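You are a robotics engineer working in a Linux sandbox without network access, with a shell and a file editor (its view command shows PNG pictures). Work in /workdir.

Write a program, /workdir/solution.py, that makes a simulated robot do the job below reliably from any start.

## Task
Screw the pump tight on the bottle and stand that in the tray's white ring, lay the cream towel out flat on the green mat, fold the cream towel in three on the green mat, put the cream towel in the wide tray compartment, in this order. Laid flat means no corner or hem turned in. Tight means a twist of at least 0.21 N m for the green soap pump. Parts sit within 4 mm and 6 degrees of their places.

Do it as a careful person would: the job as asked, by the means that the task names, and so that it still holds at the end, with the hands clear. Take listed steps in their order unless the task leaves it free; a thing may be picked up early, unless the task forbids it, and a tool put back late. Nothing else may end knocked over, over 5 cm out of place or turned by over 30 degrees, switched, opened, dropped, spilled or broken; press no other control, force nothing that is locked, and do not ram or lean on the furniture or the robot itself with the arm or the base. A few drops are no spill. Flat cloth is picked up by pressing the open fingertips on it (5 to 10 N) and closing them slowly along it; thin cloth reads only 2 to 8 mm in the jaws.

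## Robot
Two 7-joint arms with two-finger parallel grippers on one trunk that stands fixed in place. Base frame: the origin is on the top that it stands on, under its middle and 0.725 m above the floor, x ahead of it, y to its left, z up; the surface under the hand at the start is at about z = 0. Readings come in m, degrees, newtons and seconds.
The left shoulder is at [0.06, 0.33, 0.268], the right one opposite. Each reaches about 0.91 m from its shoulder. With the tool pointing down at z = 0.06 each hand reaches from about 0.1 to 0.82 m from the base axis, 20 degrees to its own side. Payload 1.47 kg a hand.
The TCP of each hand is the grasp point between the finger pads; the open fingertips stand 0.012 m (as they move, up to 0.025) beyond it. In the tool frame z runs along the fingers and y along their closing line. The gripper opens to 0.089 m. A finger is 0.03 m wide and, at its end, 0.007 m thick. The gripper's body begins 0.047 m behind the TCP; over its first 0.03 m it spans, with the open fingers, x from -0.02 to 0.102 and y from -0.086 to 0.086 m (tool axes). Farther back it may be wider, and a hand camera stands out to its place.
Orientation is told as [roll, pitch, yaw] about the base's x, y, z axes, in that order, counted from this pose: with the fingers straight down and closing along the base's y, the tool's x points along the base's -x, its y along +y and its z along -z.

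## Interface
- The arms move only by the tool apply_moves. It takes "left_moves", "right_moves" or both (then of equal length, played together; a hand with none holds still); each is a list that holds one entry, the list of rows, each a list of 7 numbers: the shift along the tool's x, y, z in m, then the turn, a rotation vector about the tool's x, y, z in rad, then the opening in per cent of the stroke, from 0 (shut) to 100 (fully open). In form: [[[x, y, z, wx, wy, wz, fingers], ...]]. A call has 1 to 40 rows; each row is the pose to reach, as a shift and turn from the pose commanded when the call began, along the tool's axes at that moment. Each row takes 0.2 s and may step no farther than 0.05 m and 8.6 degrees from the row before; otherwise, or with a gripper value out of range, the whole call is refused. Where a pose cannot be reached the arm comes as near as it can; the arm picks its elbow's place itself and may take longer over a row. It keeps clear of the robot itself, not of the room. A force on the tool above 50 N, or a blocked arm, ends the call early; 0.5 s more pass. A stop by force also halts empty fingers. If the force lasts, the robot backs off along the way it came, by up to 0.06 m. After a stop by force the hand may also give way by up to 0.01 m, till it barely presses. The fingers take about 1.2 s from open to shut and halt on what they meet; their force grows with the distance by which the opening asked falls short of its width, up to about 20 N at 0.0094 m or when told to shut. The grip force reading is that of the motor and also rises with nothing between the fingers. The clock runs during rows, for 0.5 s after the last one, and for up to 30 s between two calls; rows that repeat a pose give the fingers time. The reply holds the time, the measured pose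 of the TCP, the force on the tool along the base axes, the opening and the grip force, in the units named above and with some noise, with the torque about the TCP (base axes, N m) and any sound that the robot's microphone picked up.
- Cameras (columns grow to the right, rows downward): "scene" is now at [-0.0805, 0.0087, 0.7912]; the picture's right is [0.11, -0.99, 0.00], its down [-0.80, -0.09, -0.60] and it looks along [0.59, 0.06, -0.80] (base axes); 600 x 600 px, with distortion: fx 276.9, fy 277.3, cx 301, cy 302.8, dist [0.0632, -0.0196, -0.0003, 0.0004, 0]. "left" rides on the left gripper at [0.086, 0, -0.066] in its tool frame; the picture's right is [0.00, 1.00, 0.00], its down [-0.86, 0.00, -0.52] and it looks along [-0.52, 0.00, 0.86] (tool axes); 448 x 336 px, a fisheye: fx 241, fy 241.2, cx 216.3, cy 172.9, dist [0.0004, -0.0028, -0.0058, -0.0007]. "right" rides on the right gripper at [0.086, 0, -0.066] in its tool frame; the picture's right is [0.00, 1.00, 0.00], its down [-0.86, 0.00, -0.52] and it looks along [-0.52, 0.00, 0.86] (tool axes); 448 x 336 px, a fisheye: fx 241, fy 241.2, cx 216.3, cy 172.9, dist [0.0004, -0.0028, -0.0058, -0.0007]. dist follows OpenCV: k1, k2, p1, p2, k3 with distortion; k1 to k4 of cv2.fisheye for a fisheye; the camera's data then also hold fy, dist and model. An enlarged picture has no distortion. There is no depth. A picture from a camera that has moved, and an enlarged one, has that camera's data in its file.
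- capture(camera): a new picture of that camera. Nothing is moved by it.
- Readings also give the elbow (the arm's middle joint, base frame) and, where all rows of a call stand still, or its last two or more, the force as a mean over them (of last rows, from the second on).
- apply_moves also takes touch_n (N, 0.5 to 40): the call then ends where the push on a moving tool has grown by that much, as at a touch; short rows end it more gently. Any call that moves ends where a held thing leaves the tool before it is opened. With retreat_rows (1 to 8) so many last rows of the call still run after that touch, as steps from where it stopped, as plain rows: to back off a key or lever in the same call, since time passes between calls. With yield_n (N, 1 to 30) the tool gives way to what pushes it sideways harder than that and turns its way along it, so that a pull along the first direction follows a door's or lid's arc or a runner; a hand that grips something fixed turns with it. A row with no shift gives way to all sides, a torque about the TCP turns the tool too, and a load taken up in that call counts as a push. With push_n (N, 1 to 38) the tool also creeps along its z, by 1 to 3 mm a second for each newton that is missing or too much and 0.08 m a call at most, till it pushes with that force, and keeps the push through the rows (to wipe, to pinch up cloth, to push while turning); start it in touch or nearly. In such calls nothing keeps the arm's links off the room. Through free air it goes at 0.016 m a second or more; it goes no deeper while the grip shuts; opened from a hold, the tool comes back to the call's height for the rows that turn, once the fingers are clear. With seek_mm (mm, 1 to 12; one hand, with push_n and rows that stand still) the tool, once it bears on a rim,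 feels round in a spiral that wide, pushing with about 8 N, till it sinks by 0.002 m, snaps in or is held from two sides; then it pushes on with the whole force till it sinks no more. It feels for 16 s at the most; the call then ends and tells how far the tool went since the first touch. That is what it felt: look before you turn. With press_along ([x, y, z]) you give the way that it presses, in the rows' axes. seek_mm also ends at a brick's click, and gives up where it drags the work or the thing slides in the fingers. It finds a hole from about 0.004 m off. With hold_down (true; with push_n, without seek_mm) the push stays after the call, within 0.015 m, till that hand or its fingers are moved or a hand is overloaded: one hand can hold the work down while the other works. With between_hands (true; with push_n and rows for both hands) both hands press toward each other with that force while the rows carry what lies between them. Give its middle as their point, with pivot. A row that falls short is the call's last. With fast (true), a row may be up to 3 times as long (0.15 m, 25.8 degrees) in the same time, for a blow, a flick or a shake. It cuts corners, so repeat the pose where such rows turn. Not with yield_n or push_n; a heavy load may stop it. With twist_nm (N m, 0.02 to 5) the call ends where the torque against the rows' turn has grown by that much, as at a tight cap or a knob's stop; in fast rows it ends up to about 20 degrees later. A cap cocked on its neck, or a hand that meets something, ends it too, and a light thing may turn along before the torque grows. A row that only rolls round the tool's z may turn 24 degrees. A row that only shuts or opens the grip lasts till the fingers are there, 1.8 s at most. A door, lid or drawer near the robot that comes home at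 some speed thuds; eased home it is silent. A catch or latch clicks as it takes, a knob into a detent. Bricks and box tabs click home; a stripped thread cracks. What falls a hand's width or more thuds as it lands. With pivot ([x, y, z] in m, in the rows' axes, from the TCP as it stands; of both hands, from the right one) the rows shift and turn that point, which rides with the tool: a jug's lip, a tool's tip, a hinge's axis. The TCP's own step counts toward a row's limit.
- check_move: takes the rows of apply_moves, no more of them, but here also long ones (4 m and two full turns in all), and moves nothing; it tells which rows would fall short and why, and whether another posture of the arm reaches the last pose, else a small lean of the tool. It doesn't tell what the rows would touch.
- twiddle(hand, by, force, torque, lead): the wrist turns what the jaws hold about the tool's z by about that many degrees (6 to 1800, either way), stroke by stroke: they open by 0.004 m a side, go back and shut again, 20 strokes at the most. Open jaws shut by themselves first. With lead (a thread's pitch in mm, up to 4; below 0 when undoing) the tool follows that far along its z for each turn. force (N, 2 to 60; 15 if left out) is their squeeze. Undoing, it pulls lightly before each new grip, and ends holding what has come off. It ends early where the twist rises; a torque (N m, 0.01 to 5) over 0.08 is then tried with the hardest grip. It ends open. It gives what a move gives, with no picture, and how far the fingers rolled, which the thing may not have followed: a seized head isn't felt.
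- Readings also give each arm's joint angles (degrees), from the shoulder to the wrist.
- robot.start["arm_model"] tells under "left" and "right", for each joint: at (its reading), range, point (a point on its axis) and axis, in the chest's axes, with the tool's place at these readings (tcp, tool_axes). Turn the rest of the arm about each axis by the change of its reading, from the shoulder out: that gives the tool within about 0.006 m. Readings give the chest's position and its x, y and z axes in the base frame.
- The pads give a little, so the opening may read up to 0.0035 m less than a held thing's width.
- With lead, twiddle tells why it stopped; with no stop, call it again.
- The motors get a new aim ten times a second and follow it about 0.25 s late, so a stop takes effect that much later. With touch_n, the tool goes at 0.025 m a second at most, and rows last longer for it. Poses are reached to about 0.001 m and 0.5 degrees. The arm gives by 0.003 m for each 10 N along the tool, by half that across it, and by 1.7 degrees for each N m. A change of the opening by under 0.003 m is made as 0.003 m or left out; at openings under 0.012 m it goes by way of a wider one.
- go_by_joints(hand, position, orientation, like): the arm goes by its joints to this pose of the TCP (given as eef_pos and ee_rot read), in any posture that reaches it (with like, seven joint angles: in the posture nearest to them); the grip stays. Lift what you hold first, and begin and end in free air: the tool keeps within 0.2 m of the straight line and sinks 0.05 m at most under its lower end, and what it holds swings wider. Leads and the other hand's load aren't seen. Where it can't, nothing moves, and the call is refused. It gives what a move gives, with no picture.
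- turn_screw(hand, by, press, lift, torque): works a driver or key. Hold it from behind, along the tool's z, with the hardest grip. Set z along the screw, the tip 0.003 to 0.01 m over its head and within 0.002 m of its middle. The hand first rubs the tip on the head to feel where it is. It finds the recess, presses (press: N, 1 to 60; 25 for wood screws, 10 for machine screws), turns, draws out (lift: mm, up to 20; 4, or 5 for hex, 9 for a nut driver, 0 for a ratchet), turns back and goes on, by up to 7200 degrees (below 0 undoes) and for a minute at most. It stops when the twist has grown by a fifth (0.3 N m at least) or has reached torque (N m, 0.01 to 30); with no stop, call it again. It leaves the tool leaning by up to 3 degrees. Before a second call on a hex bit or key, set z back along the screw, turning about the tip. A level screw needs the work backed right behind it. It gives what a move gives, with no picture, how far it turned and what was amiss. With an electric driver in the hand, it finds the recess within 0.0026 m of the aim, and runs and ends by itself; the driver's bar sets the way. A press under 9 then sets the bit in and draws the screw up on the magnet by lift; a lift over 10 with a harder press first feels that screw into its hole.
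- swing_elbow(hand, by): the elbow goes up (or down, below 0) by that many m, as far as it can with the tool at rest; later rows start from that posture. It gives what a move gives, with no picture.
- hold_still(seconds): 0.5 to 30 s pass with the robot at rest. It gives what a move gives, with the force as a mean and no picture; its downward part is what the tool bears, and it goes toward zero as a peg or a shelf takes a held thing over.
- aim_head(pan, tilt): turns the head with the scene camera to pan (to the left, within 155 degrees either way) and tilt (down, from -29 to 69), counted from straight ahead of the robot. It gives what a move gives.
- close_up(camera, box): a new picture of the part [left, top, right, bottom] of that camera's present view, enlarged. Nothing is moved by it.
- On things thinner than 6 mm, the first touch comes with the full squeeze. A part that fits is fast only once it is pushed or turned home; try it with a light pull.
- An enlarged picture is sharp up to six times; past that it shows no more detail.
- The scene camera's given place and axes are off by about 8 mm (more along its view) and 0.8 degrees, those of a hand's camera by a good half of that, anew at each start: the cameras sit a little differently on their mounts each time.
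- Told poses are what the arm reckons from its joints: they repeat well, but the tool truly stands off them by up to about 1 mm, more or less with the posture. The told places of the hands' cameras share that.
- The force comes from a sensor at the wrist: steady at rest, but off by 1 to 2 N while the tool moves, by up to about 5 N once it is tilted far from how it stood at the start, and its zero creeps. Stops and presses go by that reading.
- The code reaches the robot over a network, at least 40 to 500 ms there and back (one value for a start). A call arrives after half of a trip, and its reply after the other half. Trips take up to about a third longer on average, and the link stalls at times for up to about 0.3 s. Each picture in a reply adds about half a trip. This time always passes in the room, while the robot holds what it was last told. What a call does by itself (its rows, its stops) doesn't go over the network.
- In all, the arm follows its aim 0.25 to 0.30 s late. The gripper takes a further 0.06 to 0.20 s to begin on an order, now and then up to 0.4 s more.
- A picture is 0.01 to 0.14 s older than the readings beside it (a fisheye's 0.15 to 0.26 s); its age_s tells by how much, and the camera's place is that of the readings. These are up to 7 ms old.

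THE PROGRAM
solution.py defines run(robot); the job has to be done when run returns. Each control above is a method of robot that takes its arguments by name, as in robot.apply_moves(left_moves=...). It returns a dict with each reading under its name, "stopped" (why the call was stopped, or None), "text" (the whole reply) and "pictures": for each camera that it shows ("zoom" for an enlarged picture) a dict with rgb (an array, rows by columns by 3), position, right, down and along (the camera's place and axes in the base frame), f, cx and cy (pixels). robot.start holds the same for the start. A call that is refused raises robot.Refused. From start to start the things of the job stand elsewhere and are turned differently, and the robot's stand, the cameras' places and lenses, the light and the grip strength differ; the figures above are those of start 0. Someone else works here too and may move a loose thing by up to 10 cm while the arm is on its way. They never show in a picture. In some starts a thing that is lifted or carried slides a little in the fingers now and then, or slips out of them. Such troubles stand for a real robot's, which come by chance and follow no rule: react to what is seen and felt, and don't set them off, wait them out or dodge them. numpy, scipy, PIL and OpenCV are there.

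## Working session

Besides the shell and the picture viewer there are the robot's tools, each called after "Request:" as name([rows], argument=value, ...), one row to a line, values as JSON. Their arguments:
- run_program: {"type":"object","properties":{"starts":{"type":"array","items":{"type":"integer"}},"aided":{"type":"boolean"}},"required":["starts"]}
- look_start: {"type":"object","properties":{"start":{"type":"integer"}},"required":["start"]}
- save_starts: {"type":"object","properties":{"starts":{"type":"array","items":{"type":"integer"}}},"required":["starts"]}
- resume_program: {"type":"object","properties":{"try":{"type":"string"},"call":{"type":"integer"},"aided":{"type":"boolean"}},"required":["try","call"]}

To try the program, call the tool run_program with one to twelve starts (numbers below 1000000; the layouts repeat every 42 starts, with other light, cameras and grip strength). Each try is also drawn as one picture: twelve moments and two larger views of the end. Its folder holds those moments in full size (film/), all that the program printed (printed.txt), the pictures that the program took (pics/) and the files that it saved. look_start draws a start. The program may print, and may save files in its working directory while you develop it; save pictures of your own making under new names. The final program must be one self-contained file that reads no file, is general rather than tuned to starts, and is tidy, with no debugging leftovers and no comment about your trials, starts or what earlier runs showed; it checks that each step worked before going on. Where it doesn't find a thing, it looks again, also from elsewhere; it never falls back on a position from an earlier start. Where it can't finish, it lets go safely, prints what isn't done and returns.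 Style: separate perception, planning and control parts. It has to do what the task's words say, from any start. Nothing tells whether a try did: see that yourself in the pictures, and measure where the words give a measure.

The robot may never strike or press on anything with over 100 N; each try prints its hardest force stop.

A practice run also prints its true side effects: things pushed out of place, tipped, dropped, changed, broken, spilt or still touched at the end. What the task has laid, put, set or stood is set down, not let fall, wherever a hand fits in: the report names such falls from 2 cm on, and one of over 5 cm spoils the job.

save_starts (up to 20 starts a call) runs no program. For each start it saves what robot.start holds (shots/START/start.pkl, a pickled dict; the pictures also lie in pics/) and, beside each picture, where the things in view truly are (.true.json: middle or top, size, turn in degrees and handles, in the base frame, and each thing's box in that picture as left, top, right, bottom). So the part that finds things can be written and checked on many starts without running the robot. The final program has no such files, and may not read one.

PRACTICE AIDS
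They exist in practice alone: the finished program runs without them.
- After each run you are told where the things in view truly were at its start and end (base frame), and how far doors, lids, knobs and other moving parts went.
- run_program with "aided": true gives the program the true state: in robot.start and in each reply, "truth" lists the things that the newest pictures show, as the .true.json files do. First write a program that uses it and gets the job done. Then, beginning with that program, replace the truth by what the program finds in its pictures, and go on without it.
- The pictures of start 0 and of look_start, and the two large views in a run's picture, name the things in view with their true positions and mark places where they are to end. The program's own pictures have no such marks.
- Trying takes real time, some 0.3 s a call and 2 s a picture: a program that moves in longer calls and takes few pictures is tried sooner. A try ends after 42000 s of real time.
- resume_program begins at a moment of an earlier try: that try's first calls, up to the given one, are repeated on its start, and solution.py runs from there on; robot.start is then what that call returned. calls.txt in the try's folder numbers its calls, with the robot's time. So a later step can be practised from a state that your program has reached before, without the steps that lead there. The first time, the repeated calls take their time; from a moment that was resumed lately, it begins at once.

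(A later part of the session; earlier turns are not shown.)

```bash
cd /workdir; cat src/50_pump.py
```

```text
# ---------------------------------------------------------------- the job: the pump and the bottle

SEATED_TWIST = 0.19
TIGHT_TWIST = 0.30
LEAST_TWIST = 0.24
# How far the pump may be off a guess: in the fingers, lying on a floor and standing upright.
IN_HAND_SPREAD = (0.0006, 0.004, 0.004, 5, 0.5, 8)
LYING_SPREAD = (0.005, 0.0005, 0.005, 1, 8, 12)
UPRIGHT_SPREAD = (0.005, 0.005, 0.005, 1, 1, 20)


class Dispenser:
    """Puts the pump into the bottle, screws it tight and stands the bottle in the ring."""

    def __init__(self, rig, eyes):
        self.rig, self.eyes, self.planner, self.room = rig, eyes, rig.planner, rig.planner.room
        self.joined = False
        self.foot = self.ring = None
        self.last_seen = self.room.tray.centre
        self.held = self.first_sight = self.pick_plan = None

    def run(self):
        for _ in range(8):
            try:
                return self.attempt()
            except Mishap as mishap:
                print("trying the pump again:", mishap)
                self.put_back()
        raise Failure("the pump could not be screwed on and stood in the ring")

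    def put_back(self):
        """Frees the hands: the pump alone is laid down where it lay, the bottle is stood where it stood."""
        rig = self.rig
        for hand in sorted(HANDS, key=rig.gap, reverse=True):
            if rig.holds(hand) and rig.holds(OTHER[hand]):
                self.withdraw(hand)
            elif rig.holds(hand) and rig.gap(hand) < 0.04:
                if self.joined:
                    rig.move(hand, self.held.upright(self.foot + UP * 0.15, rig.pose(hand)[1]), step=0.02)
                elif rig.swing_to(hand, self.pick_plan.joints[-1]):
                    rig.move(hand, self.pick_plan.poses[1], step=0.025)
        for hand in HANDS:
            rig.set_down(hand)
        self.room.things.clear()

    def withdraw(self, hand):
        """Opens the fingers and draws them back from the bottle."""
        self.rig.set_fingers([hand], 70, 100)
        position, axes = self.rig.pose(hand)
        self.rig.move(hand, (position - axes[:, 2] * 0.1, axes), step=0.03)

    def attempt(self):
        self.find_ring()
        pump = self.eyes.search("pump", self.spots(self.last_seen), lambda h, spot: self.eyes.pump_near(h, spot, self.joined))
        self.joined |= pump.upright
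        if not self.joined:
            self.find_bottle()
        hand = self.pick(pump)
        if not self.joined:
            self.insert(hand)
        pump = self.hand_over(hand)
        self.take_from_above(hand, pump)
        self.tighten(hand)
        self.stand_in_ring(hand)

    def spots(self, first):
        tray = self.room.tray
        return [at_height(first, 0.0), *tray.world([0, 0, 0.12, -0.12], [0.15, -0.15, 0, 0]), self.room.mat.centre]

    def find_ring(self):
        spots = self.spots(self.room.tray.centre)
        self.ring = self.eyes.search("ring", spots, lambda hand, spot: self.eyes.ring_near(hand, spot, 0.16))
        self.room.tray = oriented_tray(self.room.tray, self.ring)

    def find_bottle(self):
        self.foot = self.eyes.search("bottle", self.spots(self.room.tray.centre), self.eyes.bottle_near)
        self.room.things["bottle"] = bottle_balls(self.foot)

    def pick_plans(self, hand, pump, ways):
        """Plans for taking the pump, and their worth with the insertion that is to follow."""
        now = {hand: self.rig.joints()[hand], OTHER[hand]: REST_POSTURE}
        plans = self.planner.one(hand, [pick_script(pump, *way[:2]) for way in ways], now, [way[2] for way in ways])
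        if not plans:
            return -np.inf, plans
        held = Held(plans[0].poses[2], pump)
        scripts = insertion_scripts(held, self.room.floor(pump.collar) if self.joined else self.foot)[0]
        onward = [self.planner.one(hand, scripts[::2], now, ignore=["bottle"]),
                  self.planner.one(hand, [[(self.ring + UP * 0.15, tool(yaw, lean))] for yaw in range(0, 360, 60)
                                          for lean in (0, 22)], now, ignore=["bottle"])]
        return plans[0].merit + sum(found[0].merit if found else -10 for found in onward), plans

    def pick(self, pump):
        """Takes the pump by its collar, from the side; gives the hand that holds it."""
        rig, eyes, ways = self.rig, self.eyes, pick_ways(pump)
        self.last_seen = pump.collar
        options = {hand: self.pick_plans(hand, pump, ways) for hand in HANDS}
        hand = max(HANDS, key=lambda h: options[h][0])
        rig.rest(OTHER[hand])
        rig.set_fingers([hand], 70)
        plan = self.pick_plan = rig.begin(hand, options[hand][1])
        views = []
        for pose in plan.poses[:2]:
            rig.carry(hand, pose, step=0.025, rest=1)
            views.append(eyes.pump_view(hand, pump))
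            seen = fit_pump(views, pump, UPRIGHT_SPREAD if pump.upright else LYING_SPREAD)
            if seen.match < 0.65:
                raise Mishap("the pump is no longer where it was seen")
            pump = seen
        script = pick_script(pump, *ways[plan.index][:2])
        rig.carry(hand, script[1], grip=60)
        rig.move(hand, script[2], step=0.008, touch_n=6)
        rig.set_fingers([hand], 0)
        if not 0.024 < rig.gap(hand) < 0.034:
            raise Mishap("the fingers missed the collar")
        pose = rig.pose(hand)
        self.held = Held(pose, pump)
        self.held.collar[1] = 0.0
        self.first_sight = Held(pose, self.seen_in_hand(hand, self.held))
        rig.carry(hand, script[3], step=0.025)
        if self.joined:
            rig.begin(hand, self.planner.one(hand, [[self.held.upright(at_height(pump.collar, 0.22), tool(yaw, -70))]
                                                    for yaw in range(0, 360, 20)], rig.joints()))
        return hand

    def seen_in_hand(self, hand, held):
        pose = self.rig.pose(hand)
        guess, closing = held.pump(pose), pose[1][:, 1]
        frame = np.column_stack([closing, np.cross(guess.stem, closing), guess.stem])
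        return fit_pump([self.eyes.pump_view(hand, guess)], guess, IN_HAND_SPREAD, frame)

    def check_hold(self, hand):
        """Looks how the pump has slid in the fingers since it was taken."""
        pose = self.rig.pose(hand)
        before, known, seen = self.first_sight.pump(pose), self.held.pump(pose), self.seen_in_hand(hand, self.first_sight)
        if seen.match < 0.5 or not 0.024 < self.rig.gap(hand) < 0.034:
            raise Mishap("the pump has slipped")
        slide, tilt = seen.collar - before.collar, np.degrees(np.arccos(min(seen.stem @ before.stem, 1.0)))
        if abs(slide @ seen.stem) > 0.003 or np.linalg.norm(np.cross(slide, seen.stem)) > 0.0017 or tilt > 3:
            slid = Pump(known.collar + slide, seen.axes @ before.axes.T @ known.axes)
            self.held, self.first_sight = Held(pose, slid), Held(pose, seen)

    def press(self, hand, axes, point, clearance=0.003):
        """Brings the collar over a point and lowers it until it bears; gives where the collar is, or None."""
        rig = self.rig
        position, now = rig.pose(hand)
        above = self.held.upright(point + UP * clearance, axes)
        rig.move(hand, (at_height(position, max(position[2], above[0][2])), now), above,
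                 self.held.upright(point - UP * 0.016, axes), step=0.004, touch_n=6)
        if rig.lost_hold():
            raise Mishap("the pump has slipped")
        return self.held.pump(rig.pose(hand)).collar if rig.stopped() else None

    def feel_in(self, hand, axes, rim, capture):
        """Presses down round about a point until the held part sinks in below the rim."""
        tried = []
        while len(tried) < 24:
            collar = self.press(hand, axes, rim + next_probe(tried, capture))
            if collar is None or collar[2] > rim[2] + 0.005:
                break
            if collar[2] < rim[2] - 0.0033:
                return True
            rim = at_height(rim, collar[2]) if not tried else rim
            tried.append(collar - rim)
        return False

    def aim_at_neck(self, hand):
        """Holds the pump over the neck, and makes sure that both are as they were seen; gives the plan."""
        rig = self.rig
        for _ in range(4):
            scripts, costs = insertion_scripts(self.held, self.foot)
            plan = rig.begin(hand, self.planner.one(hand, scripts, rig.joints(), costs, ignore=["bottle"]))
            rig.carry(hand, plan.poses[1], step=0.02, rest=2)
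            self.check_hold(hand)
            foot, before = self.eyes.neck_near(hand, self.foot), self.foot
            if foot is not None and np.linalg.norm(foot - before) < 0.005:
                return plan
            rig.carry(hand, plan.poses[0])
            self.find_bottle()
        raise Mishap("the bottle's neck is not to be seen under the pump")

    def insert(self, hand):
        """Lowers the pump into the neck, presses its collar on the thread and starts it."""
        rig = self.rig
        for again in (True, False):
            plan = self.aim_at_neck(hand)
            axes, rim = plan.poses[2][1], self.foot + UP * COLLAR_ON_RIM
            rig.carry(hand, self.held.upright(self.foot + UP * COLLAR_IN_SIGHT, axes), step=0.01)
            if (rig.move(hand, self.held.upright(rim + UP * 0.007, axes), step=0.005, touch_n=3.5)
                    and self.feel_in(hand, axes, rim, 0.001)):
                self.joined = True
                del self.room.things["bottle"]
                pump = self.held.pump(rig.pose(hand))
                rig.carry(hand, self.held.upright(pump.collar - UP * 0.0005, plan.poses[4][1]), step_angle=4)
                return
            position, now = rig.pose(hand)
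            rig.carry(hand, (at_height(position, plan.poses[0][0][2]), now), step=0.015)
            if again:
                self.find_bottle()
        raise Mishap("the pump does not go into the bottle")

    def hand_over(self, hand):
        """Lifts the bottle by the collar and gives its body to the other hand; gives the pump's place."""
        rig, holder = self.rig, OTHER[hand]
        plans = plan_handover(self.planner, hand, self.held, rig.pose(hand), rig.joints())
        if plans is None:
            raise Mishap("the hands can't meet at the bottle")
        mine, theirs = plans[0].poses, plans[1].poses
        self.last_seen = mine[2][0]
        rig.carry(hand, *mine[1:3], step=0.02, step_angle=6)
        rig.set_fingers([holder], 100)
        rig.begin(holder, [plans[1]])
        self.check_hold(hand)
        rig.carry(hand, self.held.upright(theirs[1][0] + theirs[1][1][:, 2] * 0.004 + UP * BODY_BELOW_COLLAR, mine[2][1]))
        rig.carry(holder, theirs[1], step=0.02)
        rig.set_fingers([holder], 70, 62, 0)
        if rig.gap(holder) < 0.04:
            self.joined = False
            rig.move(holder, theirs[0], grip=100)
            raise Mishap("the bottle did not come along")
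        pump, (middle, axes) = self.held.pump(rig.pose(hand)), rig.pose(holder)
        pump = Pump(pump.collar + axes[:, 1] * ((middle - pump.collar) @ axes[:, 1]), turn(UP, bearing(pump.nozzle)))
        rig.set_fingers([hand], 50, 100)
        rig.carry(hand, mine[3], step=0.025)
        self.room.things["bottle"] = bottle_balls(pump.collar - UP * COLLAR_ON_THREAD, True)
        return pump

    @staticmethod
    def upright_pump(views, collar):
        guesses = [Pump(collar, turn(UP, yaw)) for yaw in range(0, 360, 15)]
        return fit_pump(views, max(guesses, key=lambda pump: sum(view.match(pump)[0] for view in views)), UPRIGHT_SPREAD)

    def take_from_above(self, hand, pump):
        """Brings the open fingers down round the collar."""
        rig = self.rig
        plan = rig.begin(hand, self.planner.one(hand, screw_scripts(pump), rig.joints(), ignore=["bottle"]))
        del self.room.things["bottle"]
        (grip, axes), views = plan.poses[1], []
        for height in (0.1, 0.035):
            rig.carry(hand, (grip + UP * height, axes), step=0.025, rest=1)
            views.append(self.eyes.pump_view(hand, pump))
        seen = self.upright_pump(views, pump.collar)
        if seen.match < 0.55:
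            raise Mishap("the bottle has slipped")
        pump = Pump(seen.collar, turn(UP, bearing(seen.nozzle)))
        rig.carry(hand, screw_scripts(pump)[plan.index][1], step=0.015)
        self.held = Held(rig.pose(hand), pump)

    def roll(self, hand, angle, step, pitch=THREAD_PITCH, **options):
        """Rolls the tool clockwise along the thread; gives the angle that it went."""
        rig, before = self.rig, self.rig.pose(hand)[1]
        count = int(np.ceil(abs(angle) / step))
        angles = angle * np.arange(1, count + 1) / count
        rig.send({hand: [[0, 0, float(pitch * a / 360), 0, 0, float(np.radians(a)), rig.grip[hand]] for a in angles]}, **options)
        went = bearing((before.T @ rig.pose(hand)[1])[:, 0])
        return angle / 2 + wrap(went - angle / 2)

    def twist(self, hand):
        """The twist between the hands, as both wrists feel it."""
        self.rig.wait(0.6)
        if self.rig.gap(hand) < 0.025 or self.rig.gap(OTHER[hand]) < 0.04:
            raise Mishap("the bottle has slipped")
        return (self.rig.torque(hand)[2] - self.rig.torque(OTHER[hand])[2]) / 2

    def tighten(self, hand):
        """Screws the collar down by half turns, and in small steps from where it seats; ends holding it."""
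        rig, seated = self.rig, []
        for _ in range(7):
            rig.wait(0.8)
            slack = (rig.torque(hand)[2] - rig.torque(OTHER[hand])[2]) / 2
            rig.set_fingers([hand], 45, 0)
            went = 0.0
            while went < 175:
                if not seated:
                    went += max(self.roll(hand, 180 - went, 8, twist_nm=0.15), 0.5)
                    if not rig.stopped():
                        break
                went += self.roll(hand, 4, 2)
                twist = self.twist(hand) - slack
                if seated or twist > SEATED_TWIST:
                    seated.append(twist)
                if sum(t > TIGHT_TWIST for t in seated) > 1 or (len(seated) > 7 and max(seated) > LEAST_TWIST):
                    return
                if len(seated) > 10:
                    raise Mishap("the fingers slip on the collar")
            rig.set_fingers([hand], 100)
            self.roll(hand, -180, 22, pitch=0.0)
        raise Mishap("the collar does not seat")

    def stand_in_ring(self, hand):
        """Takes the bottle from the holding hand and lowers it into the ring."""
        rig, holder = self.rig, OTHER[hand]
        self.held.collar[:2] = 0.0
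        pose = rig.pose(hand)
        pump = self.held.pump(pose)
        grip = ring_grip(self.planner, hand, pose, pump, self.ring, rig.joints())
        if not np.allclose(grip[1], pose[1]):
            rig.set_fingers([hand], 55)
            rig.carry(hand, grip, step_angle=5)
            rig.set_fingers([hand], 0)
            self.held = Held(rig.pose(hand), pump)
            self.held.collar[1] = 0.0
        self.withdraw(holder)
        self.room.things["bottle"] = bottle_balls(pump.collar - UP * COLLAR_SEATED, True)
        rig.rest(holder)
        del self.room.things["bottle"]
        for _ in range(3):
            scripts = ring_scripts(self.held, self.ring)
            plans = self.planner.one(hand, [[rig.pose(hand)] + s for s in scripts], rig.joints(), from_here=True,
                                     costs=[abs(wrap(bearing(s[0][1][:, 0]) - bearing(rig.pose(hand)[1][:, 0]))) / 200 for s in scripts])
            plan = plans[0] if plans else rig.begin(hand, self.planner.one(hand, scripts, rig.joints()))
            look, above = scripts[plan.index][:2]
            self.last_seen = self.ring
            rig.carry(hand, look, step=0.025, rest=2)
            ring = self.eyes.ring_near(hand, self.ring, 0.02)
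            if ring is None:
                self.find_ring()
                continue
            self.ring = ring
            rig.carry(hand, self.held.upright(ring + UP * 0.12, above[1]), step=0.02)
            rim = self.press(hand, above[1], ring + self.room.tray.across * 0.012 + UP * (COLLAR_SEATED + 0.008), 0.008)
            if rim is not None and self.feel_in(hand, above[1], at_height(ring, rim[2]), 0.0025):
                return self.leave_in_ring(hand)
            rig.carry(hand, above, step=0.02)
        raise Mishap("the bottle does not go into the ring")

    def leave_in_ring(self, hand):
        """Lets go, and looks whether the bottle stands upright in the ring."""
        rig, views = self.rig, []
        pump = Pump(self.ring + UP * COLLAR_SEATED, np.eye(3))
        rig.set_fingers([hand], 45, 100)
        for rise in (0.035, 0.04):
            rig.carry(hand, (rig.pose(hand)[0] + UP * rise, rig.pose(hand)[1]), step=0.025, rest=1)
            views.append(self.eyes.pump_view(hand, pump))
        seen = self.upright_pump(views, pump.collar)
        if seen.match < 0.6 or np.linalg.norm((seen.collar - pump.collar)[:2]) > 0.007:
            raise Mishap("the bottle does not stand in the ring")
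        self.room.things["bottle"] = bottle_balls(self.ring, True)
```

```bash
cd /workdir; cat src/40_rig.py src/45_eyes.py
```

```text
# ---------------------------------------------------------------- control

def percent(opening):
    return float(np.clip(100 * opening / STROKE, 0, 100))


def tip_reach(opening):
    """How far the fingertips stand beyond the TCP."""
    return float(np.interp(opening, [0, 0.03, 0.058, 0.08, 0.089], [0.025, 0.0245, 0.0215, 0.0160, 0.012]))


class Rig:
    """The robot, commanded in the base frame."""

    def __init__(self, robot, planner):
        self.robot, self.planner = robot, planner
        self.reply = robot.start
        self.grip = {hand: 100.0 if self.gap(hand) > 0.02 else 0.0 for hand in HANDS}

    def pose(self, hand):
        return np.array(self.reply[hand + "_eef_pos"]), axes_from_reading(self.reply[hand + "_ee_rot"])

    def gap(self, hand):
        return self.reply[hand + "_finger_gap"]

    def holds(self, hand):
        return self.grip[hand] == 0 and self.gap(hand) > 0.0015

    def force(self, hand):
        return np.array(self.reply[hand + "_force"])

    def torque(self, hand):
        return np.array(self.reply[hand + "_wrist_torque"])

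    def joints(self):
        return {hand: np.radians(self.reply[hand + "_joint angles"]) for hand in HANDS}

    def stopped(self):
        return self.reply["stopped"] or ""

    def lost_hold(self):
        return "left the tool" in self.stopped()

    def fell_short(self):
        return "out of reach" in self.reply["text"]

    def aim_head(self, pan, tilt):
        self.reply = self.robot.aim_head(pan=pan, tilt=tilt)

    def wait(self, seconds):
        self.reply = self.robot.hold_still(seconds=seconds)

    def send(self, rows, **options):
        """Plays rows that are given in the tool frames; False if the call ended early."""
        self.reply = self.robot.apply_moves(**{hand + "_moves": [r] for hand, r in rows.items()}, **options)
        for hand, r in rows.items():
            self.grip[hand] = r[-1][6]
        return not (self.stopped() or self.fell_short())

    def _rows(self, hand, poses, grip):
        origin, axes = self.pose(hand)
        return [[*map(float, axes.T @ (p - origin)), *map(float, Rotation.from_matrix(axes.T @ r).as_rotvec()), grip]
                for p, r in poses]

    def follow(self, scripts, step=0.04, step_angle=7.5, grips=None, rest=0, **options):
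        """Takes each hand through its list of poses, together; False if they didn't get through."""
        ways = {hand: [self.pose(hand)] + list(poses) for hand, poses in scripts.items()}
        counts = [max(steps_between(way[i], way[i + 1], step, step_angle) for way in ways.values())
                  for i in range(len(next(iter(scripts.values()))))]
        tracks = {hand: [pose for a, b, n in zip(way, way[1:], counts) for pose in interpolate(a, b, n)] + way[-1:] * rest
                  for hand, way in ways.items()}
        grips = {**self.grip, **(grips or {})}
        for first in range(0, sum(counts) + rest, 40):
            if not self.send({hand: self._rows(hand, track[first:first + 40], grips[hand])
                              for hand, track in tracks.items()}, **options):
                return False
        return True

    def move(self, hand, *poses, grip=None, **options):
        return self.follow({hand: poses}, grips=None if grip is None else {hand: grip}, **options)

    def carry(self, hand, *poses, **options):
        """Moves a hand that must get through, and must keep what it holds."""
        if not self.move(hand, *poses, **options):
            raise Mishap(self.stopped() or "a pose was out of reach")

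    def shift(self, hand, offset, **options):
        position, axes = self.pose(hand)
        return self.move(hand, (position + offset, axes), **options)

    def set_fingers(self, hands, *grips, **options):
        """Opens or shuts through the given openings (per cent) with the tools at rest."""
        return self.send({hand: [[0.0] * 6 + [float(g)] for g in grips] for hand in hands}, **options)

    def swing_to(self, hand, posture, ignore=()):
        """Goes by the joints to a posture, in free air."""
        arm = self.planner.arms[hand]
        if np.abs(posture - self.joints()[hand]).max() < 0.02:
            return True
        route = self.planner.route(hand, posture, self.joints(), ignore)
        for q in route:
            tcp, axes = arm.forward(q[None])[:2]
            try:
                self.reply = self.robot.go_by_joints(hand=hand, position=tcp[0].tolist(), like=np.degrees(q).tolist(),
                                                     orientation=reading_from_axes(axes[0]).tolist())
            except self.robot.Refused:
                return False
            if self.stopped():
                return False
        return bool(route)

    def begin(self, hand, plans, ignore=()):
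        """Brings the hand to the first pose of the best plan that it can get to, and gives that plan."""
        for plan in plans[:1] + plans[1:24:4]:
            if self.swing_to(hand, plan.joints[0], ignore):
                return plan
            if self.lost_hold():
                break
        raise Mishap(self.stopped() or f"the {hand} arm finds no way")

    def rest(self, hand):
        return self.swing_to(hand, REST_POSTURE)

    def settle(self, hand):
        """Lets the hand stand for as long as its camera lags."""
        self.set_fingers([hand], self.grip[hand])

    def set_down(self, hand):
        """Lowers what a hand holds until it meets something, lets go and lifts the hand."""
        if self.holds(hand):
            position, axes = self.pose(hand)
            self.move(hand, (at_height(position, 0.02), axes), step=0.02, touch_n=3)
        self.set_fingers([hand], 50, 100)
        position, axes = self.pose(hand)
        if position[2] < 0.2:
            back = position - axes[:, 2] * 0.06
            self.move(hand, (back, axes), (at_height(back, max(back[2], 0.22)), axes), step=0.03)


class Eyes:
    """Takes pictures, moving a hand's camera where that is needed, and hands them to the perception."""

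    def __init__(self, rig):
        self.rig, self.planner, self.room = rig, rig.planner, rig.planner.room
        self.errors = {camera: np.zeros(6) for camera in MOUNT_ERROR}
        self.whole = {camera: (self._place(camera), Picture(data)) for camera, data in rig.reply["pictures"].items()}
        self.casts = {camera: colour_cast([picture]) for camera, (_, picture) in self.whole.items()}

    def _place(self, camera):
        return self.rig.pose(camera) if camera in HANDS else (np.zeros(3), np.eye(3))

    def _camera(self, camera):
        """The camera's last whole picture, as if it were taken from where the camera is now."""
        (then, then_axes), picture = self.whole[camera]
        now, axes = self._place(camera)
        return picture.carried(axes @ then_axes.T, now - axes @ then_axes.T @ then)

    def _capture(self, camera):
        picture = Picture(self.rig.robot.capture(camera=camera)["pictures"][camera], self.casts[camera])
        self.whole[camera] = self._place(camera), picture
        return picture

    def picture(self, camera, around=None, radius=None):
        """A picture from the calibrated camera; with `around`, enlarged on a ball of that radius about that point."""
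        view = self._camera(camera)
        if around is None:
            return corrected(self._capture(camera), view.axes, self.errors[camera])
        height, width = view.rgb.shape[:2]
        half = min(view.f * np.arctan(radius / np.linalg.norm(around - view.position)), height / 2)
        u, v = np.clip(view.project(around), half, np.array([width, height]) - half)
        box = [int(round(edge)) for edge in (u - half, v - half, u + half, v + half)]
        data = self.rig.robot.close_up(camera=camera, box=box)["pictures"]["zoom"]
        return corrected(Picture(data, self.casts[camera]), view.axes, self.errors[camera])

    def visit(self, hand, target, distance, yaws=range(0, 360, 30), steepest=90):
        """Brings a hand's camera to look at a target; False if the arm finds no such view."""
        views = [(yaw, steepest - less, more) for yaw in yaws for less in (0, 15, 30, 45) for more in (1.0, 1.2)]
        scripts = [[viewpoint(target, yaw, distance * more, depression)] for yaw, depression, more in views]
        costs = [(steepest - depression) / 15 + 3 * (more - 1) for _, depression, more in views]
        try:
            self.rig.begin(hand, self.planner.one(hand, scripts, self.rig.joints(), costs))
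        except Mishap:
            return False
        self.rig.settle(hand)
        return True

    def survey(self):
        """Finds the mat and the tray, and calibrates all cameras on the mat's edges."""
        rig, room = self.rig, self.room
        shots = [(camera, picture.axes, Picture(picture.data, self.casts[camera])) for camera, (_, picture) in self.whole.items()]

        def shoot(camera):
            picture = self._capture(camera)
            shots.append((camera, picture.axes, picture))
        for hand in HANDS:
            rig.swing_to(hand, READY_POSTURE)
            shoot(hand)
            rig.rest(hand)
        shoot("scene")
        for pan in (None, 0, 45, -45):
            if pan is not None:
                rig.aim_head(pan, 55)
                shoot("scene")
            pictures = [shot[2] for shot in shots]
            mat, mat_seen = find_rectangle(pictures, MAT_SIZE, 0.0, MAT, [TABLE])
            tray, tray_seen = find_rectangle(pictures, TRAY_SIZE, 0.012, TRAY, [MAT, TABLE])
            if mat_seen > 0.3 and tray_seen > 0.6:
                break
        else:
            raise Failure("the mat or the tray is not in sight")
        room.mat, room.tray = mat, tray
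        room.things["survey"] = np.array([[*tray.centre[:2], 0.0, 0.24]])
        target = at_height(mat.centre, 0.0) + [max(0.0, 0.25 - mat.centre[0]), 0, 0]
        for hand in HANDS:
            for yaw in (90, 180, 270):
                if self.visit(hand, target, 0.42, (yaw - 15, yaw, yaw + 15)):
                    shoot(hand)
            rig.rest(hand)
        del room.things["survey"]
        self.casts = {camera: colour_cast([p for c, _, p in shots if c == camera]) for camera in MOUNT_ERROR}
        shots = [(camera, mount, Picture(picture.data, self.casts[camera])) for camera, mount, picture in shots]
        room.mat, self.errors = calibrate(shots, mat)
        self.overviews = [corrected(picture, mount, self.errors[camera]) for camera, mount, picture in shots]
        room.tray = refine_tray(self.overviews, tray)

    def search(self, name, spots, examine):
        """Looks down on each spot in turn, with either hand, until examine(hand, spot) finds the thing."""
        for distance, spot in itertools.product((0.36, 0.46), spots):
            for hand in sorted(HANDS, key=lambda h: -SIDE[h] * (spot[1] - 0.03)):
                self.rig.rest(OTHER[hand])
                if self.visit(hand, spot, distance):
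                    found = examine(hand, self.room.floor(spot))
                    if found is not None:
                        return found
        raise Failure(f"the {name} is nowhere to be seen")

    def ring_near(self, hand, spot, reach):
        spot = at_height(spot, TRAY_FLOOR)
        ring, plain = find_circles(self.picture(hand, spot, reach + 0.04), spot, reach, [RING_CIRCLE])
        return ring if plain > 0.4 else None

    def neck_near(self, hand, foot):
        """The foot of the open bottle, seen from close above."""
        foot = self.room.floor(foot)
        foot, plain = find_circles(self.picture(hand, foot + UP * NECK_HEIGHT, 0.035), foot, 0.018, [NECK_CIRCLE])
        return foot if plain > 0.25 else None

    def bottle_near(self, hand, spot):
        foot, plain = find_circles(self.picture(hand, spot, 0.19), spot, 0.17, [NECK_CIRCLE, BASE_CIRCLE])
        if plain < 0.1 or not self.visit(hand, foot + UP * NECK_HEIGHT, 0.22):
            return None
        first, facing = self.neck_near(hand, foot), bearing(-self.rig.pose(hand)[1][:, 0])
        if first is None or not self.visit(hand, first + UP * NECK_HEIGHT, 0.22, facing + np.array([180, 150, 210])):
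            return first
        second = self.neck_near(hand, first)
        return None if second is None else (first + second) / 2

    def pump_near(self, hand, spot, with_bottle):
        for green in green_spots(self.picture(hand), spot, 0.3)[:3]:
            pump = PumpView(self.picture(hand, green, 0.07)).find(green, self.room.floor(green)[2], with_bottle)
            if pump.match > 0.65:
                return pump
        return None

    def pump_view(self, hand, pump):
        return PumpView(self.picture(hand, pump.collar + pump.stem * 0.016, 0.042))

    def hidden(self, picture, camera):
        """Tells which points the robot's own parts hide from a camera."""
        joints = self.rig.joints()
        parts = [POLE_BALLS + [0, 0, 0, 0.012], [[0.06, 0.33 * side, 0.0, 0.08] for side in (1, -1)], [[0, 0, 0.0, 0.052]]]
        parts += [np.column_stack([self.planner.arms[hand].balls(joints[hand][None])[0], BALL_RADII + 0.008])
                  for hand in HANDS if hand != camera]
        balls = np.vstack(parts)
        balls = balls[np.linalg.norm(balls[:, :3] - picture.position, axis=1) > 0.15]
        return lambda points: behind_balls(picture.position, points, balls)

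    def towel(self, camera="scene", around=None, radius=0.36):
        """The towel's outline; by default all of the mat is looked at."""
        around = self.room.mat.centre if around is None else at_height(around, 0.0)
        picture = self.picture(camera, around, radius) if camera == "scene" else self.picture(camera)
        return Outline(picture, around, radius, self.hidden(picture, camera))
```

```bash
cd /workdir; cat src/00_head.py src/10_geom.py src/22_pump_see.py src/36_pump_plan.py
```

```text
"""Screws the pump on the bottle, stands it in the ring, then flattens, folds and stows the towel.

Parts, in this order: geometry, perception, planning, control, and the job itself.
Lengths are in metres; angles are in degrees, except for joint vectors (radians).
"""
import itertools

import cv2
import numpy as np
from scipy import ndimage, optimize
from scipy.spatial.transform import Rotation

HANDS = ("left", "right")
OTHER = {"left": "right", "right": "left"}
SIDE = {"left": 1.0, "right": -1.0}
UP = np.array([0.0, 0.0, 1.0])
TOOL_DOWN = np.diag([-1.0, 1.0, -1.0])
STROKE = 0.089
TOWEL_SIZE = np.array([0.41, 0.245])
CAMERA_IN_TOOL = np.array([0.086, 0.0, -0.066])
SIGHT_PITCH = 17.0          # from the tool's z to the middle of the view that the fingers leave free


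class Failure(Exception):
    """A step could not be done."""


class Mishap(Failure):
    """An attempt went wrong in a way that a fresh look and another attempt may mend."""


# ---------------------------------------------------------------- geometry

def unit(v):
    v = np.asarray(v, float)
    return v / np.linalg.norm(v, axis=-1, keepdims=True)


def at_height(point, z):
    return np.array([point[0], point[1], z], float)


def heading(yaw):
    return np.array([np.cos(np.radians(yaw)), np.sin(np.radians(yaw)), 0.0])


def bearing(v):
    return float(np.degrees(np.arctan2(v[1], v[0])))


def wrap(angle, period=360.0):
    return (angle + period / 2) % period - period / 2


def turn(axis, angle):
    return Rotation.from_rotvec(unit(axis) * angle, degrees=True).as_matrix()


def tool(yaw, lean=0.0, towards=None):
    """Tool axes with the fingers down and the camera facing `yaw`; `lean` tips the fingers that way, or `towards`."""
    return turn(heading((yaw if towards is None else towards) + 90), -lean) @ turn(UP, yaw) @ TOOL_DOWN


def axes_from_reading(angles):
    return Rotation.from_euler("xyz", angles, degrees=True).as_matrix() @ TOOL_DOWN


def reading_from_axes(axes):
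    spin = axes @ TOOL_DOWN.T
    yaw = bearing(spin[:, 0])
    rest = turn(UP, -yaw) @ spin
    return np.array([bearing([rest[1, 1], -rest[1, 2]]), bearing([rest[0, 0], -rest[2, 0]]), yaw])


def viewpoint(target, yaw, distance, depression=90.0):
    """Tool pose from which the hand's camera looks at a target."""
    axes = tool(yaw, 90.0 - depression - SIGHT_PITCH)
    sight = tool(yaw, 90.0 - depression)[:, 2]
    return np.asarray(target) - sight * distance - axes @ CAMERA_IN_TOOL, axes


class Box:
    """A level rectangle; its first side runs along `yaw`."""

    def __init__(self, centre, yaw, size):
        self.centre, self.yaw, self.size = at_height(centre, 0.0), float(yaw), np.asarray(size, float)
        self.along, self.across = heading(yaw), heading(yaw + 90)

    def local(self, points):
        offset = np.asarray(points)[..., :2] - self.centre[:2]
        return np.stack([offset @ self.along[:2], offset @ self.across[:2]], -1)

    def world(self, u, v, z=0.0):
        u, v = np.asarray(u, float)[..., None], np.asarray(v, float)[..., None]
        return self.centre + u * self.along + v * self.across + z * UP

    def corners(self, z=0.0):
        return self.world(np.array([1, -1, -1, 1]) * self.size[0] / 2, np.array([1, 1, -1, -1]) * self.size[1] / 2, z)

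    def distance(self, points):
        """Level distance to the outline, negative inside."""
        excess = np.abs(self.local(points)) - self.size / 2
        return np.linalg.norm(np.maximum(excess, 0), axis=-1) + np.minimum(excess.max(-1), 0)


def steps_between(a, b, step, step_angle):
    angle = np.degrees(Rotation.from_matrix(a[1].T @ b[1]).magnitude())
    return max(1, int(np.ceil(max(np.linalg.norm(b[0] - a[0]) / step, angle / step_angle) - 1e-6)))


def interpolate(a, b, count):
    """`count` poses from just after pose a up to pose b."""
    spin = Rotation.from_matrix(a[1].T @ b[1]).as_rotvec()
    return [(a[0] + (b[0] - a[0]) * t, a[1] @ Rotation.from_rotvec(spin * t).as_matrix())
            for t in np.arange(1, count + 1) / count]


# ---------------------------------------------------------------- perception: the pump, the bottle and the ring

def hoop(radius, height, out=0.0):
    angles = np.linspace(0, 2 * np.pi, 24, endpoint=False)
    return np.column_stack([out + radius * np.cos(angles), radius * np.sin(angles), np.full(24, height)])


# The pump's green parts as convex shapes, from the collar's middle: x along the nozzle, z up the stem.
PUMP_PARTS = [np.vstack([hoop(*h) for h in part]) for part in (
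    [(0.0145, -0.0085), (0.0145, 0.006), (0.012, 0.0085)],
    [(0.0065, 0.024), (0.0065, 0.033)],
    [(0.0085, 0.032), (0.0085, 0.038), (0.006, 0.0405), (0.003, 0.034, 0.029), (0.003, 0.038, 0.029)])]
PUMP_GREEN_MIDDLE = np.array([0.003, 0.0, 0.013])
COLLAR_RADIUS = 0.0145
BOTTLE_RADIUS = 0.025
NECK_HEIGHT = 0.091
# White circles: radius, how far beside it the white has ended, and height over the floor that they stand on.
NECK_CIRCLE = (0.0116, 0.0035, NECK_HEIGHT)
BASE_CIRCLE = (0.0205, 0.005, 0.004)
RING_CIRCLE = (0.029, 0.0045, 0.007)
RING_IN_TRAY = np.array([-0.0925, -0.0695])
COMPARTMENT_IN_TRAY = np.array([0.035, 0.0])
COMPARTMENT_SIZE = np.array([0.178, 0.306])


class Pump:
    """The middle of the pump's collar, and its axes: nozzle, side, stem."""

    def __init__(self, collar, axes, match=0.0):
        self.collar, self.axes, self.match = collar, axes, match
        self.nozzle, self.stem = axes[:, 0], axes[:, 2]
        self.upright = self.stem[2] > 0.7

    def moved(self, change, frame):
        return Pump(self.collar + frame @ change[:3], Rotation.from_rotvec(frame @ change[3:], degrees=True).as_matrix() @ self.axes)


class PumpView:
    """Matches the pump's shape to the green and to the edges in a picture."""

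    def __init__(self, picture):
        self.picture = picture
        colours = cv2.GaussianBlur(picture.rgb.astype(np.float32), (0, 0), 1.2)
        hues, kind = picture.hues(colours), picture.surfaces(colours)
        neutral = colours / np.exp([picture.cast[0], 0.0, picture.cast[1]])
        green = neutral[..., 1] > 1.55 * neutral[..., ::2].max(-1) + 2
        ground = np.isin(kind, (TABLE, TRAY)) | ((colours.max(-1) > 16) & (hues[..., 0] > 0.1))
        self.evidence = np.select([green, ground, kind == MAT], [1.0, -1.0, -0.4], -0.1).astype(np.float32)
        self.green = max(green.sum(), 1)
        slopes = np.stack(np.gradient(np.log(colours + 5), axis=(1, 0)), -1)
        size = np.sqrt(np.sum(slopes ** 2, (2, 3)))
        slopes /= (np.maximum(ndimage.maximum_filter(size, 5), 0.04))[..., None, None]
        u, v = slopes[..., 0], slopes[..., 1]
        self.edges = cv2.GaussianBlur(np.stack([(u * u - v * v).sum(-1), 2 * (u * v).sum(-1)], -1), (0, 0), 2.5)

    def match(self, pump):
        """How well the green fills the pump's shape, and how well edges follow the outlines of its parts."""
        shape, lines = np.zeros(self.evidence.shape, np.uint8), []
        for part in PUMP_PARTS:
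            outline = np.clip(self.picture.project(pump.collar + part @ pump.axes.T), -2e3, 2e3)
            hull = cv2.convexHull(np.round(outline * 16).astype(np.int32))
            cv2.fillConvexPoly(shape, hull, 1, shift=4)
            lines.append(np.stack([hull[:, 0], np.roll(hull[:, 0], -1, 0)], 1) / 16)
        start, end = np.concatenate(lines).astype(np.float32).transpose(1, 0, 2)
        du, dv = (end - start).T
        length, points = np.hypot(du, dv) + 1e-6, start + (end - start) * np.float32([0.1, 0.3, 0.5, 0.7, 0.9])[:, None, None]
        seen = cv2.remap(self.edges, points[..., 0], points[..., 1], cv2.INTER_LINEAR).mean(0)
        along = np.sum((seen[:, 0] * (dv * dv - du * du) - seen[:, 1] * 2 * du * dv) / length) / length.sum()
        return cv2.mean(self.evidence, shape)[0] * cv2.countNonZero(shape) / self.green, along

    def find(self, spot, floor, with_bottle):
        """The pump that is seen towards a spot: lying on the floor, or upright on the bottle."""
        lying = [(floor + (BOTTLE_RADIUS if with_bottle else COLLAR_RADIUS),
                  np.column_stack([heading(yaw + 90) * side, UP * side, heading(yaw)]))
                 for yaw in range(0, 360, 15) for side in (1, -1)]
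        upright = [(floor + NECK_HEIGHT, turn(UP, yaw)) for yaw in range(0, 360, 15)]
        eye, fits = self.picture.position, []
        for poses, spread in ((lying, (0.005, 0.0005, 0.005, 1, 10, 25)), (upright, (0.005, 0.005, 0.002, 1, 1, 20))):
            guesses = []
            for height, axes in poses:
                middle = axes @ PUMP_GREEN_MIDDLE
                guesses.append(Pump(eye + (spot - eye) * (height + middle[2] - eye[2]) / (spot[2] - eye[2]) - middle, axes))
            fits += [fit_pump([self], guess, spread) for guess in sorted(guesses, key=lambda pump: self.match(pump)[0])[-2:]]
        return max(fits, key=lambda pump: pump.match)


def fit_pump(views, guess, spread, frame=None):
    """The best match about a guess; `spread` tells how far off that may be, along and about the frame's or its own axes."""
    frame = guess.axes if frame is None else frame

    def match(x):
        pump = guess.moved(x * spread, frame)
        return np.mean([view.match(pump) for view in views], axis=0)

    def improve(x, size, weights):
        options = {"initial_simplex": x + size * np.eye(7, 6), "xatol": 0.015, "fatol": 3e-4, "maxfev": 350}
        found = optimize.minimize(lambda x: 0.004 * x @ x - match(x) @ weights, x, method="Nelder-Mead", options=options)
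        return found.fun, found.x
    starts = [np.zeros(6), improve(np.zeros(6), 0.8, (1.0, 0.3))[1]]
    best = min((improve(improve(x, 0.5, (0.5, 2.0))[1], -0.2, (0.3, 2.0)) for x in starts), key=lambda found: found[0])[1]
    pump = guess.moved(best * spread, frame)
    return Pump(pump.collar, pump.axes, match(best)[0])


def green_spots(picture, centre, radius):
    """Where there are green patches of about the pump's size, the nearest to the centre first."""
    view = TopView(picture, centre, radius, 0.002, 0.02)
    green = ndimage.binary_opening(view.kind == PUMP)
    labels, count = ndimage.label(ndimage.binary_dilation(green, iterations=6))
    patches = [view.points[green & (labels == k + 1)] for k in range(count)]
    spots = [patch.mean(0) for patch in patches if 2.5e-4 < len(patch) * view.cell ** 2 < 6e-3]
    return sorted(spots, key=lambda spot: np.linalg.norm(spot - centre))


def find_circles(picture, centre, reach, circles):
    """Where white circles stand one above the other within reach of a point, and how plainly they show."""
    neutral = picture.rgb / np.exp([picture.cast[0], 0.0, picture.cast[1]])
    light = cv2.GaussianBlur(np.log(neutral.min(-1) + 10).astype(np.float32), (0, 0), 0.7)
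    spokes = np.array([heading(yaw) for yaw in range(0, 360, 15)])
    offsets = [(radius + np.array([-width, 0, width]))[:, None, None] * spokes + UP * height for radius, width, height in circles]

    def contrast(inner, on, outer):
        ridge = np.sort(np.minimum(on - inner, on - outer) + 0.25 * (2 * on - inner - outer), axis=0)
        return ridge[2:-6].mean(0)
    cell, margin, count = 0.0012, 30, 2 * int(reach / 0.0012) + 1
    ticks = (np.arange(count + 2 * margin) - count // 2 - margin) * cell
    grid, scores = centre + np.stack(np.broadcast_arrays(ticks[:, None], ticks[None, :], 0.0), -1), 0.0
    for rims in offsets:
        plane = picture.sample(grid + UP * rims[0, 0, 2], light)
        cells = margin + np.round(rims[..., :2] / cell).astype(int)
        scores = scores + contrast(*(np.array([plane[i:i + count, j:j + count] for i, j in rim]) for rim in cells))
    middle = grid[margin:-margin, margin:-margin].reshape(-1, 3)[scores.argmax()]
    for step in (cell / 2, cell / 8):
        near = middle + np.array([(i, j, 0) for i in range(-4, 5) for j in range(-4, 5)]) * step
        scores = sum(contrast(*(picture.sample(rim[:, None] + near, light) for rim in rims)) for rims in offsets)
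        middle = near[scores.argmax()]
    return middle, float(scores.max())


def oriented_tray(tray, ring):
    """The tray turned so that its wide compartment lies along its first axis, and set by its ring."""
    yaw = tray.yaw + (180 if tray.local(ring)[0] > 0 else 0)
    return Box(Box(ring, yaw, tray.size).world(*-RING_IN_TRAY), yaw, tray.size)


# ---------------------------------------------------------------- planning: the pump and the bottle

COLLAR_ON_RIM = 0.099           # heights of the collar's middle over the floor that the bottle stands on
COLLAR_ON_THREAD = 0.093
COLLAR_SEATED = 0.088
COLLAR_IN_SIGHT = 0.2
SIDE_GRIP_LEAN = 20.0
GRIP_ABOVE_COLLAR = 0.016
BODY_BELOW_COLLAR = 0.056
THREAD_PITCH = 0.004


class Held:
    """The pump as it sits in a hand."""

    def __init__(self, pose, pump):
        self.collar, self.axes = pose[1].T @ (pump.collar - pose[0]), pose[1].T @ pump.axes

    def pump(self, pose):
        return Pump(pose[0] + pose[1] @ self.collar, pose[1] @ self.axes)

    def upright(self, collar, axes):
        """The tool pose close to `axes` that stands the pump upright with its collar at a point."""
        axes = Rotation.align_vectors([UP], [axes @ self.axes[:, 2]])[0].as_matrix() @ axes
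        return collar - axes @ self.collar, axes

    def sighting(self, target, height, axes, through):
        """The upright pose, with the collar at a height, that shows a target in line with a point of the tool frame."""
        position, axes = self.upright(UP * height, axes)
        eye, sight = position + axes @ CAMERA_IN_TOOL, axes @ (through - CAMERA_IN_TOOL)
        return position + target - eye - sight * (target[2] - eye[2]) / sight[2], axes


def bottle_balls(foot, with_pump=False):
    sizes = [(0.02, 0.028), (0.05, 0.028), (0.08, 0.02)] + [(0.11, 0.03)] * with_pump
    return np.array([[*(foot + UP * height), radius] for height, radius in sizes])


def side_grip(pump, way, lean):
    """The pose that takes the collar from a side, with the camera at the head's end."""
    way = unit(way - pump.stem * (way @ pump.stem))
    axes = turn(np.cross(way, pump.stem), -lean) @ np.column_stack([pump.stem, np.cross(way, pump.stem), way])
    return pump.collar - axes[:, 2] * COLLAR_RADIUS + pump.stem * 0.002, axes


def pick_ways(pump):
    """Directions and leans for taking the collar, each with its cost."""
    if pump.upright:
        return [(heading(yaw), SIDE_GRIP_LEAN, 0.0) for yaw in range(0, 360, 20)]
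    return [(turn(pump.stem, roll) @ -UP, lean, abs(lean - SIDE_GRIP_LEAN) / 15 + abs(roll) / 8)
            for lean in (20, 10, 30, 0) for roll in (0, -12, 12)]


def pick_script(pump, way, lean):
    grip, axes = side_grip(pump, way, lean)
    near = grip - unit(way) * 0.05
    hover = near + UP * 0.06
    return [(hover, axes), (near, axes), (grip, axes), (at_height(grip, 0.2), axes)]


def insertion_scripts(held, foot):
    """Ways of bringing the pump down on the neck, starting it on the thread and lifting the bottle, with their costs."""
    scripts, costs = [], []
    for yaw, twist in itertools.product(range(0, 360, 15), (30, 0)):
        axes = tool(yaw, SIDE_GRIP_LEAN - 90)
        down = [held.upright(foot + UP * z, turn(UP, -less) @ axes)
                for z, less in ((COLLAR_IN_SIGHT, 0), (COLLAR_ON_THREAD, 0), (COLLAR_ON_THREAD, twist), (0.17, twist))]
        looks = [held.sighting(foot + UP * NECK_HEIGHT, foot[2] + z, axes, [0, 0, -0.01]) for z in (0.25, COLLAR_IN_SIGHT)]
        scripts.append(looks + down)
        costs.append(0.0 if twist else 1.0)
    return scripts, costs


def screw_scripts(pump):
    """Half a turn with the fingers down over the head and the nozzle out between them."""
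    grip, nozzle = pump.collar + UP * GRIP_ABOVE_COLLAR, bearing(pump.nozzle)
    return [[(grip + UP * 0.1, tool(yaw)), (grip, tool(yaw)), (grip, tool(yaw - 90)), (grip, tool(yaw - 180))]
            for yaw in (nozzle, nozzle + 180)]


def holder_scripts(collar):
    """Ways of closing in on the bottle's body with the fingers level."""
    body = collar - UP * BODY_BELOW_COLLAR
    return [[(body - heading(way) * back, tool(way, 90)) for back in (0.1, 0.004)] for way in range(0, 360, 15)]


def plan_handover(planner, hand, held, pose, now):
    """Plans lifting the bottle to where the other hand can hold its body and this one can then turn the collar."""
    holder, collar = OTHER[hand], held.pump(pose).collar
    lifted, options = held.upright(at_height(collar, max(0.17, collar[2])), pose[1]), []
    angles = np.array([0, -35, 35, -70, 70, -110, 110])
    for share, height in itertools.product((0.0, 0.35, 0.7, 1.0), (0.24, 0.3)):
        spot = at_height(collar + (np.array([0.42, 0.0, 0.0]) - collar) * share, height)
        shows = [held.upright(spot, turn(UP, angle) @ pose[1]) for angle in angles]
        scripts = [[pose, lifted, show, (show[0] - unit(show[1][:, 2] * [1, 1, 0]) * 0.07, show[1])] for show in shows]
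        for mine in planner.one(hand, scripts, now, np.abs(angles) / 350, from_here=True)[:3]:
            showing = {**now, hand: mine.joints[mine.stops[2]]}
            theirs = planner.reachable(holder, planner.one(holder, holder_scripts(spot), showing), showing)
            if theirs:
                after = {hand: mine.joints[-1], holder: theirs.joints[-1]}
                screw = planner.reachable(hand, planner.one(hand, screw_scripts(held.pump(mine.poses[2])), after), after)
                if screw:
                    options.append((mine.merit + theirs.merit + screw.merit - 1.2 * share - 12 * height, mine, theirs))
    return max(options, key=lambda option: option[0])[1:] if options else None


def ring_scripts(held, ring):
    """Ways of carrying the bottle to where the camera sees the ring past it, and of lowering it into the ring."""
    return [[held.sighting(ring, 0.17, tool(yaw), CAMERA_IN_TOOL + [0, 0, 1])]
            + [held.upright(ring + UP * z, tool(yaw)) for z in (0.13, COLLAR_SEATED, 0.165)] for yaw in range(0, 360, 20)]


def ring_grip(planner, hand, pose, pump, ring, now):
    """The grip on the collar, leaning no more than need be, from which the ring is best reached."""
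    options = [(-np.inf, pose)]
    for lean in (0, -22, 22, -40, 40):
        spin = turn(pose[1][:, 1], lean)
        grip = pump.collar + spin @ (pose[0] - pump.collar), spin @ pose[1]
        plans = planner.one(hand, ring_scripts(Held(grip, pump), ring), {**now, OTHER[hand]: REST_POSTURE})
        if plans and (lean == 0 or planner.one(hand, [[pose, grip]], now, from_here=True)):
            options.append((plans[0].merit - abs(lean) / 30, grip))
    return max(options, key=lambda option: option[0])[1]


def next_probe(tried, capture):
    """The level offset at which a hole most likely lies, after it was missed at the offsets tried."""
    grid = np.stack(np.meshgrid(*[np.linspace(-5, 5, 41) * capture] * 2), -1).reshape(-1, 2)
    odds = np.exp(-np.sum(grid ** 2, 1) / (2 * (1.5 * capture) ** 2))
    for miss in tried:
        odds *= 1 - 0.93 * np.exp(-(np.sum((grid - miss[:2]) ** 2, 1) / capture ** 2) ** 2)
    return at_height(grid[ndimage.gaussian_filter(odds.reshape(41, 41), 2.0).argmax()], 0.0)
```

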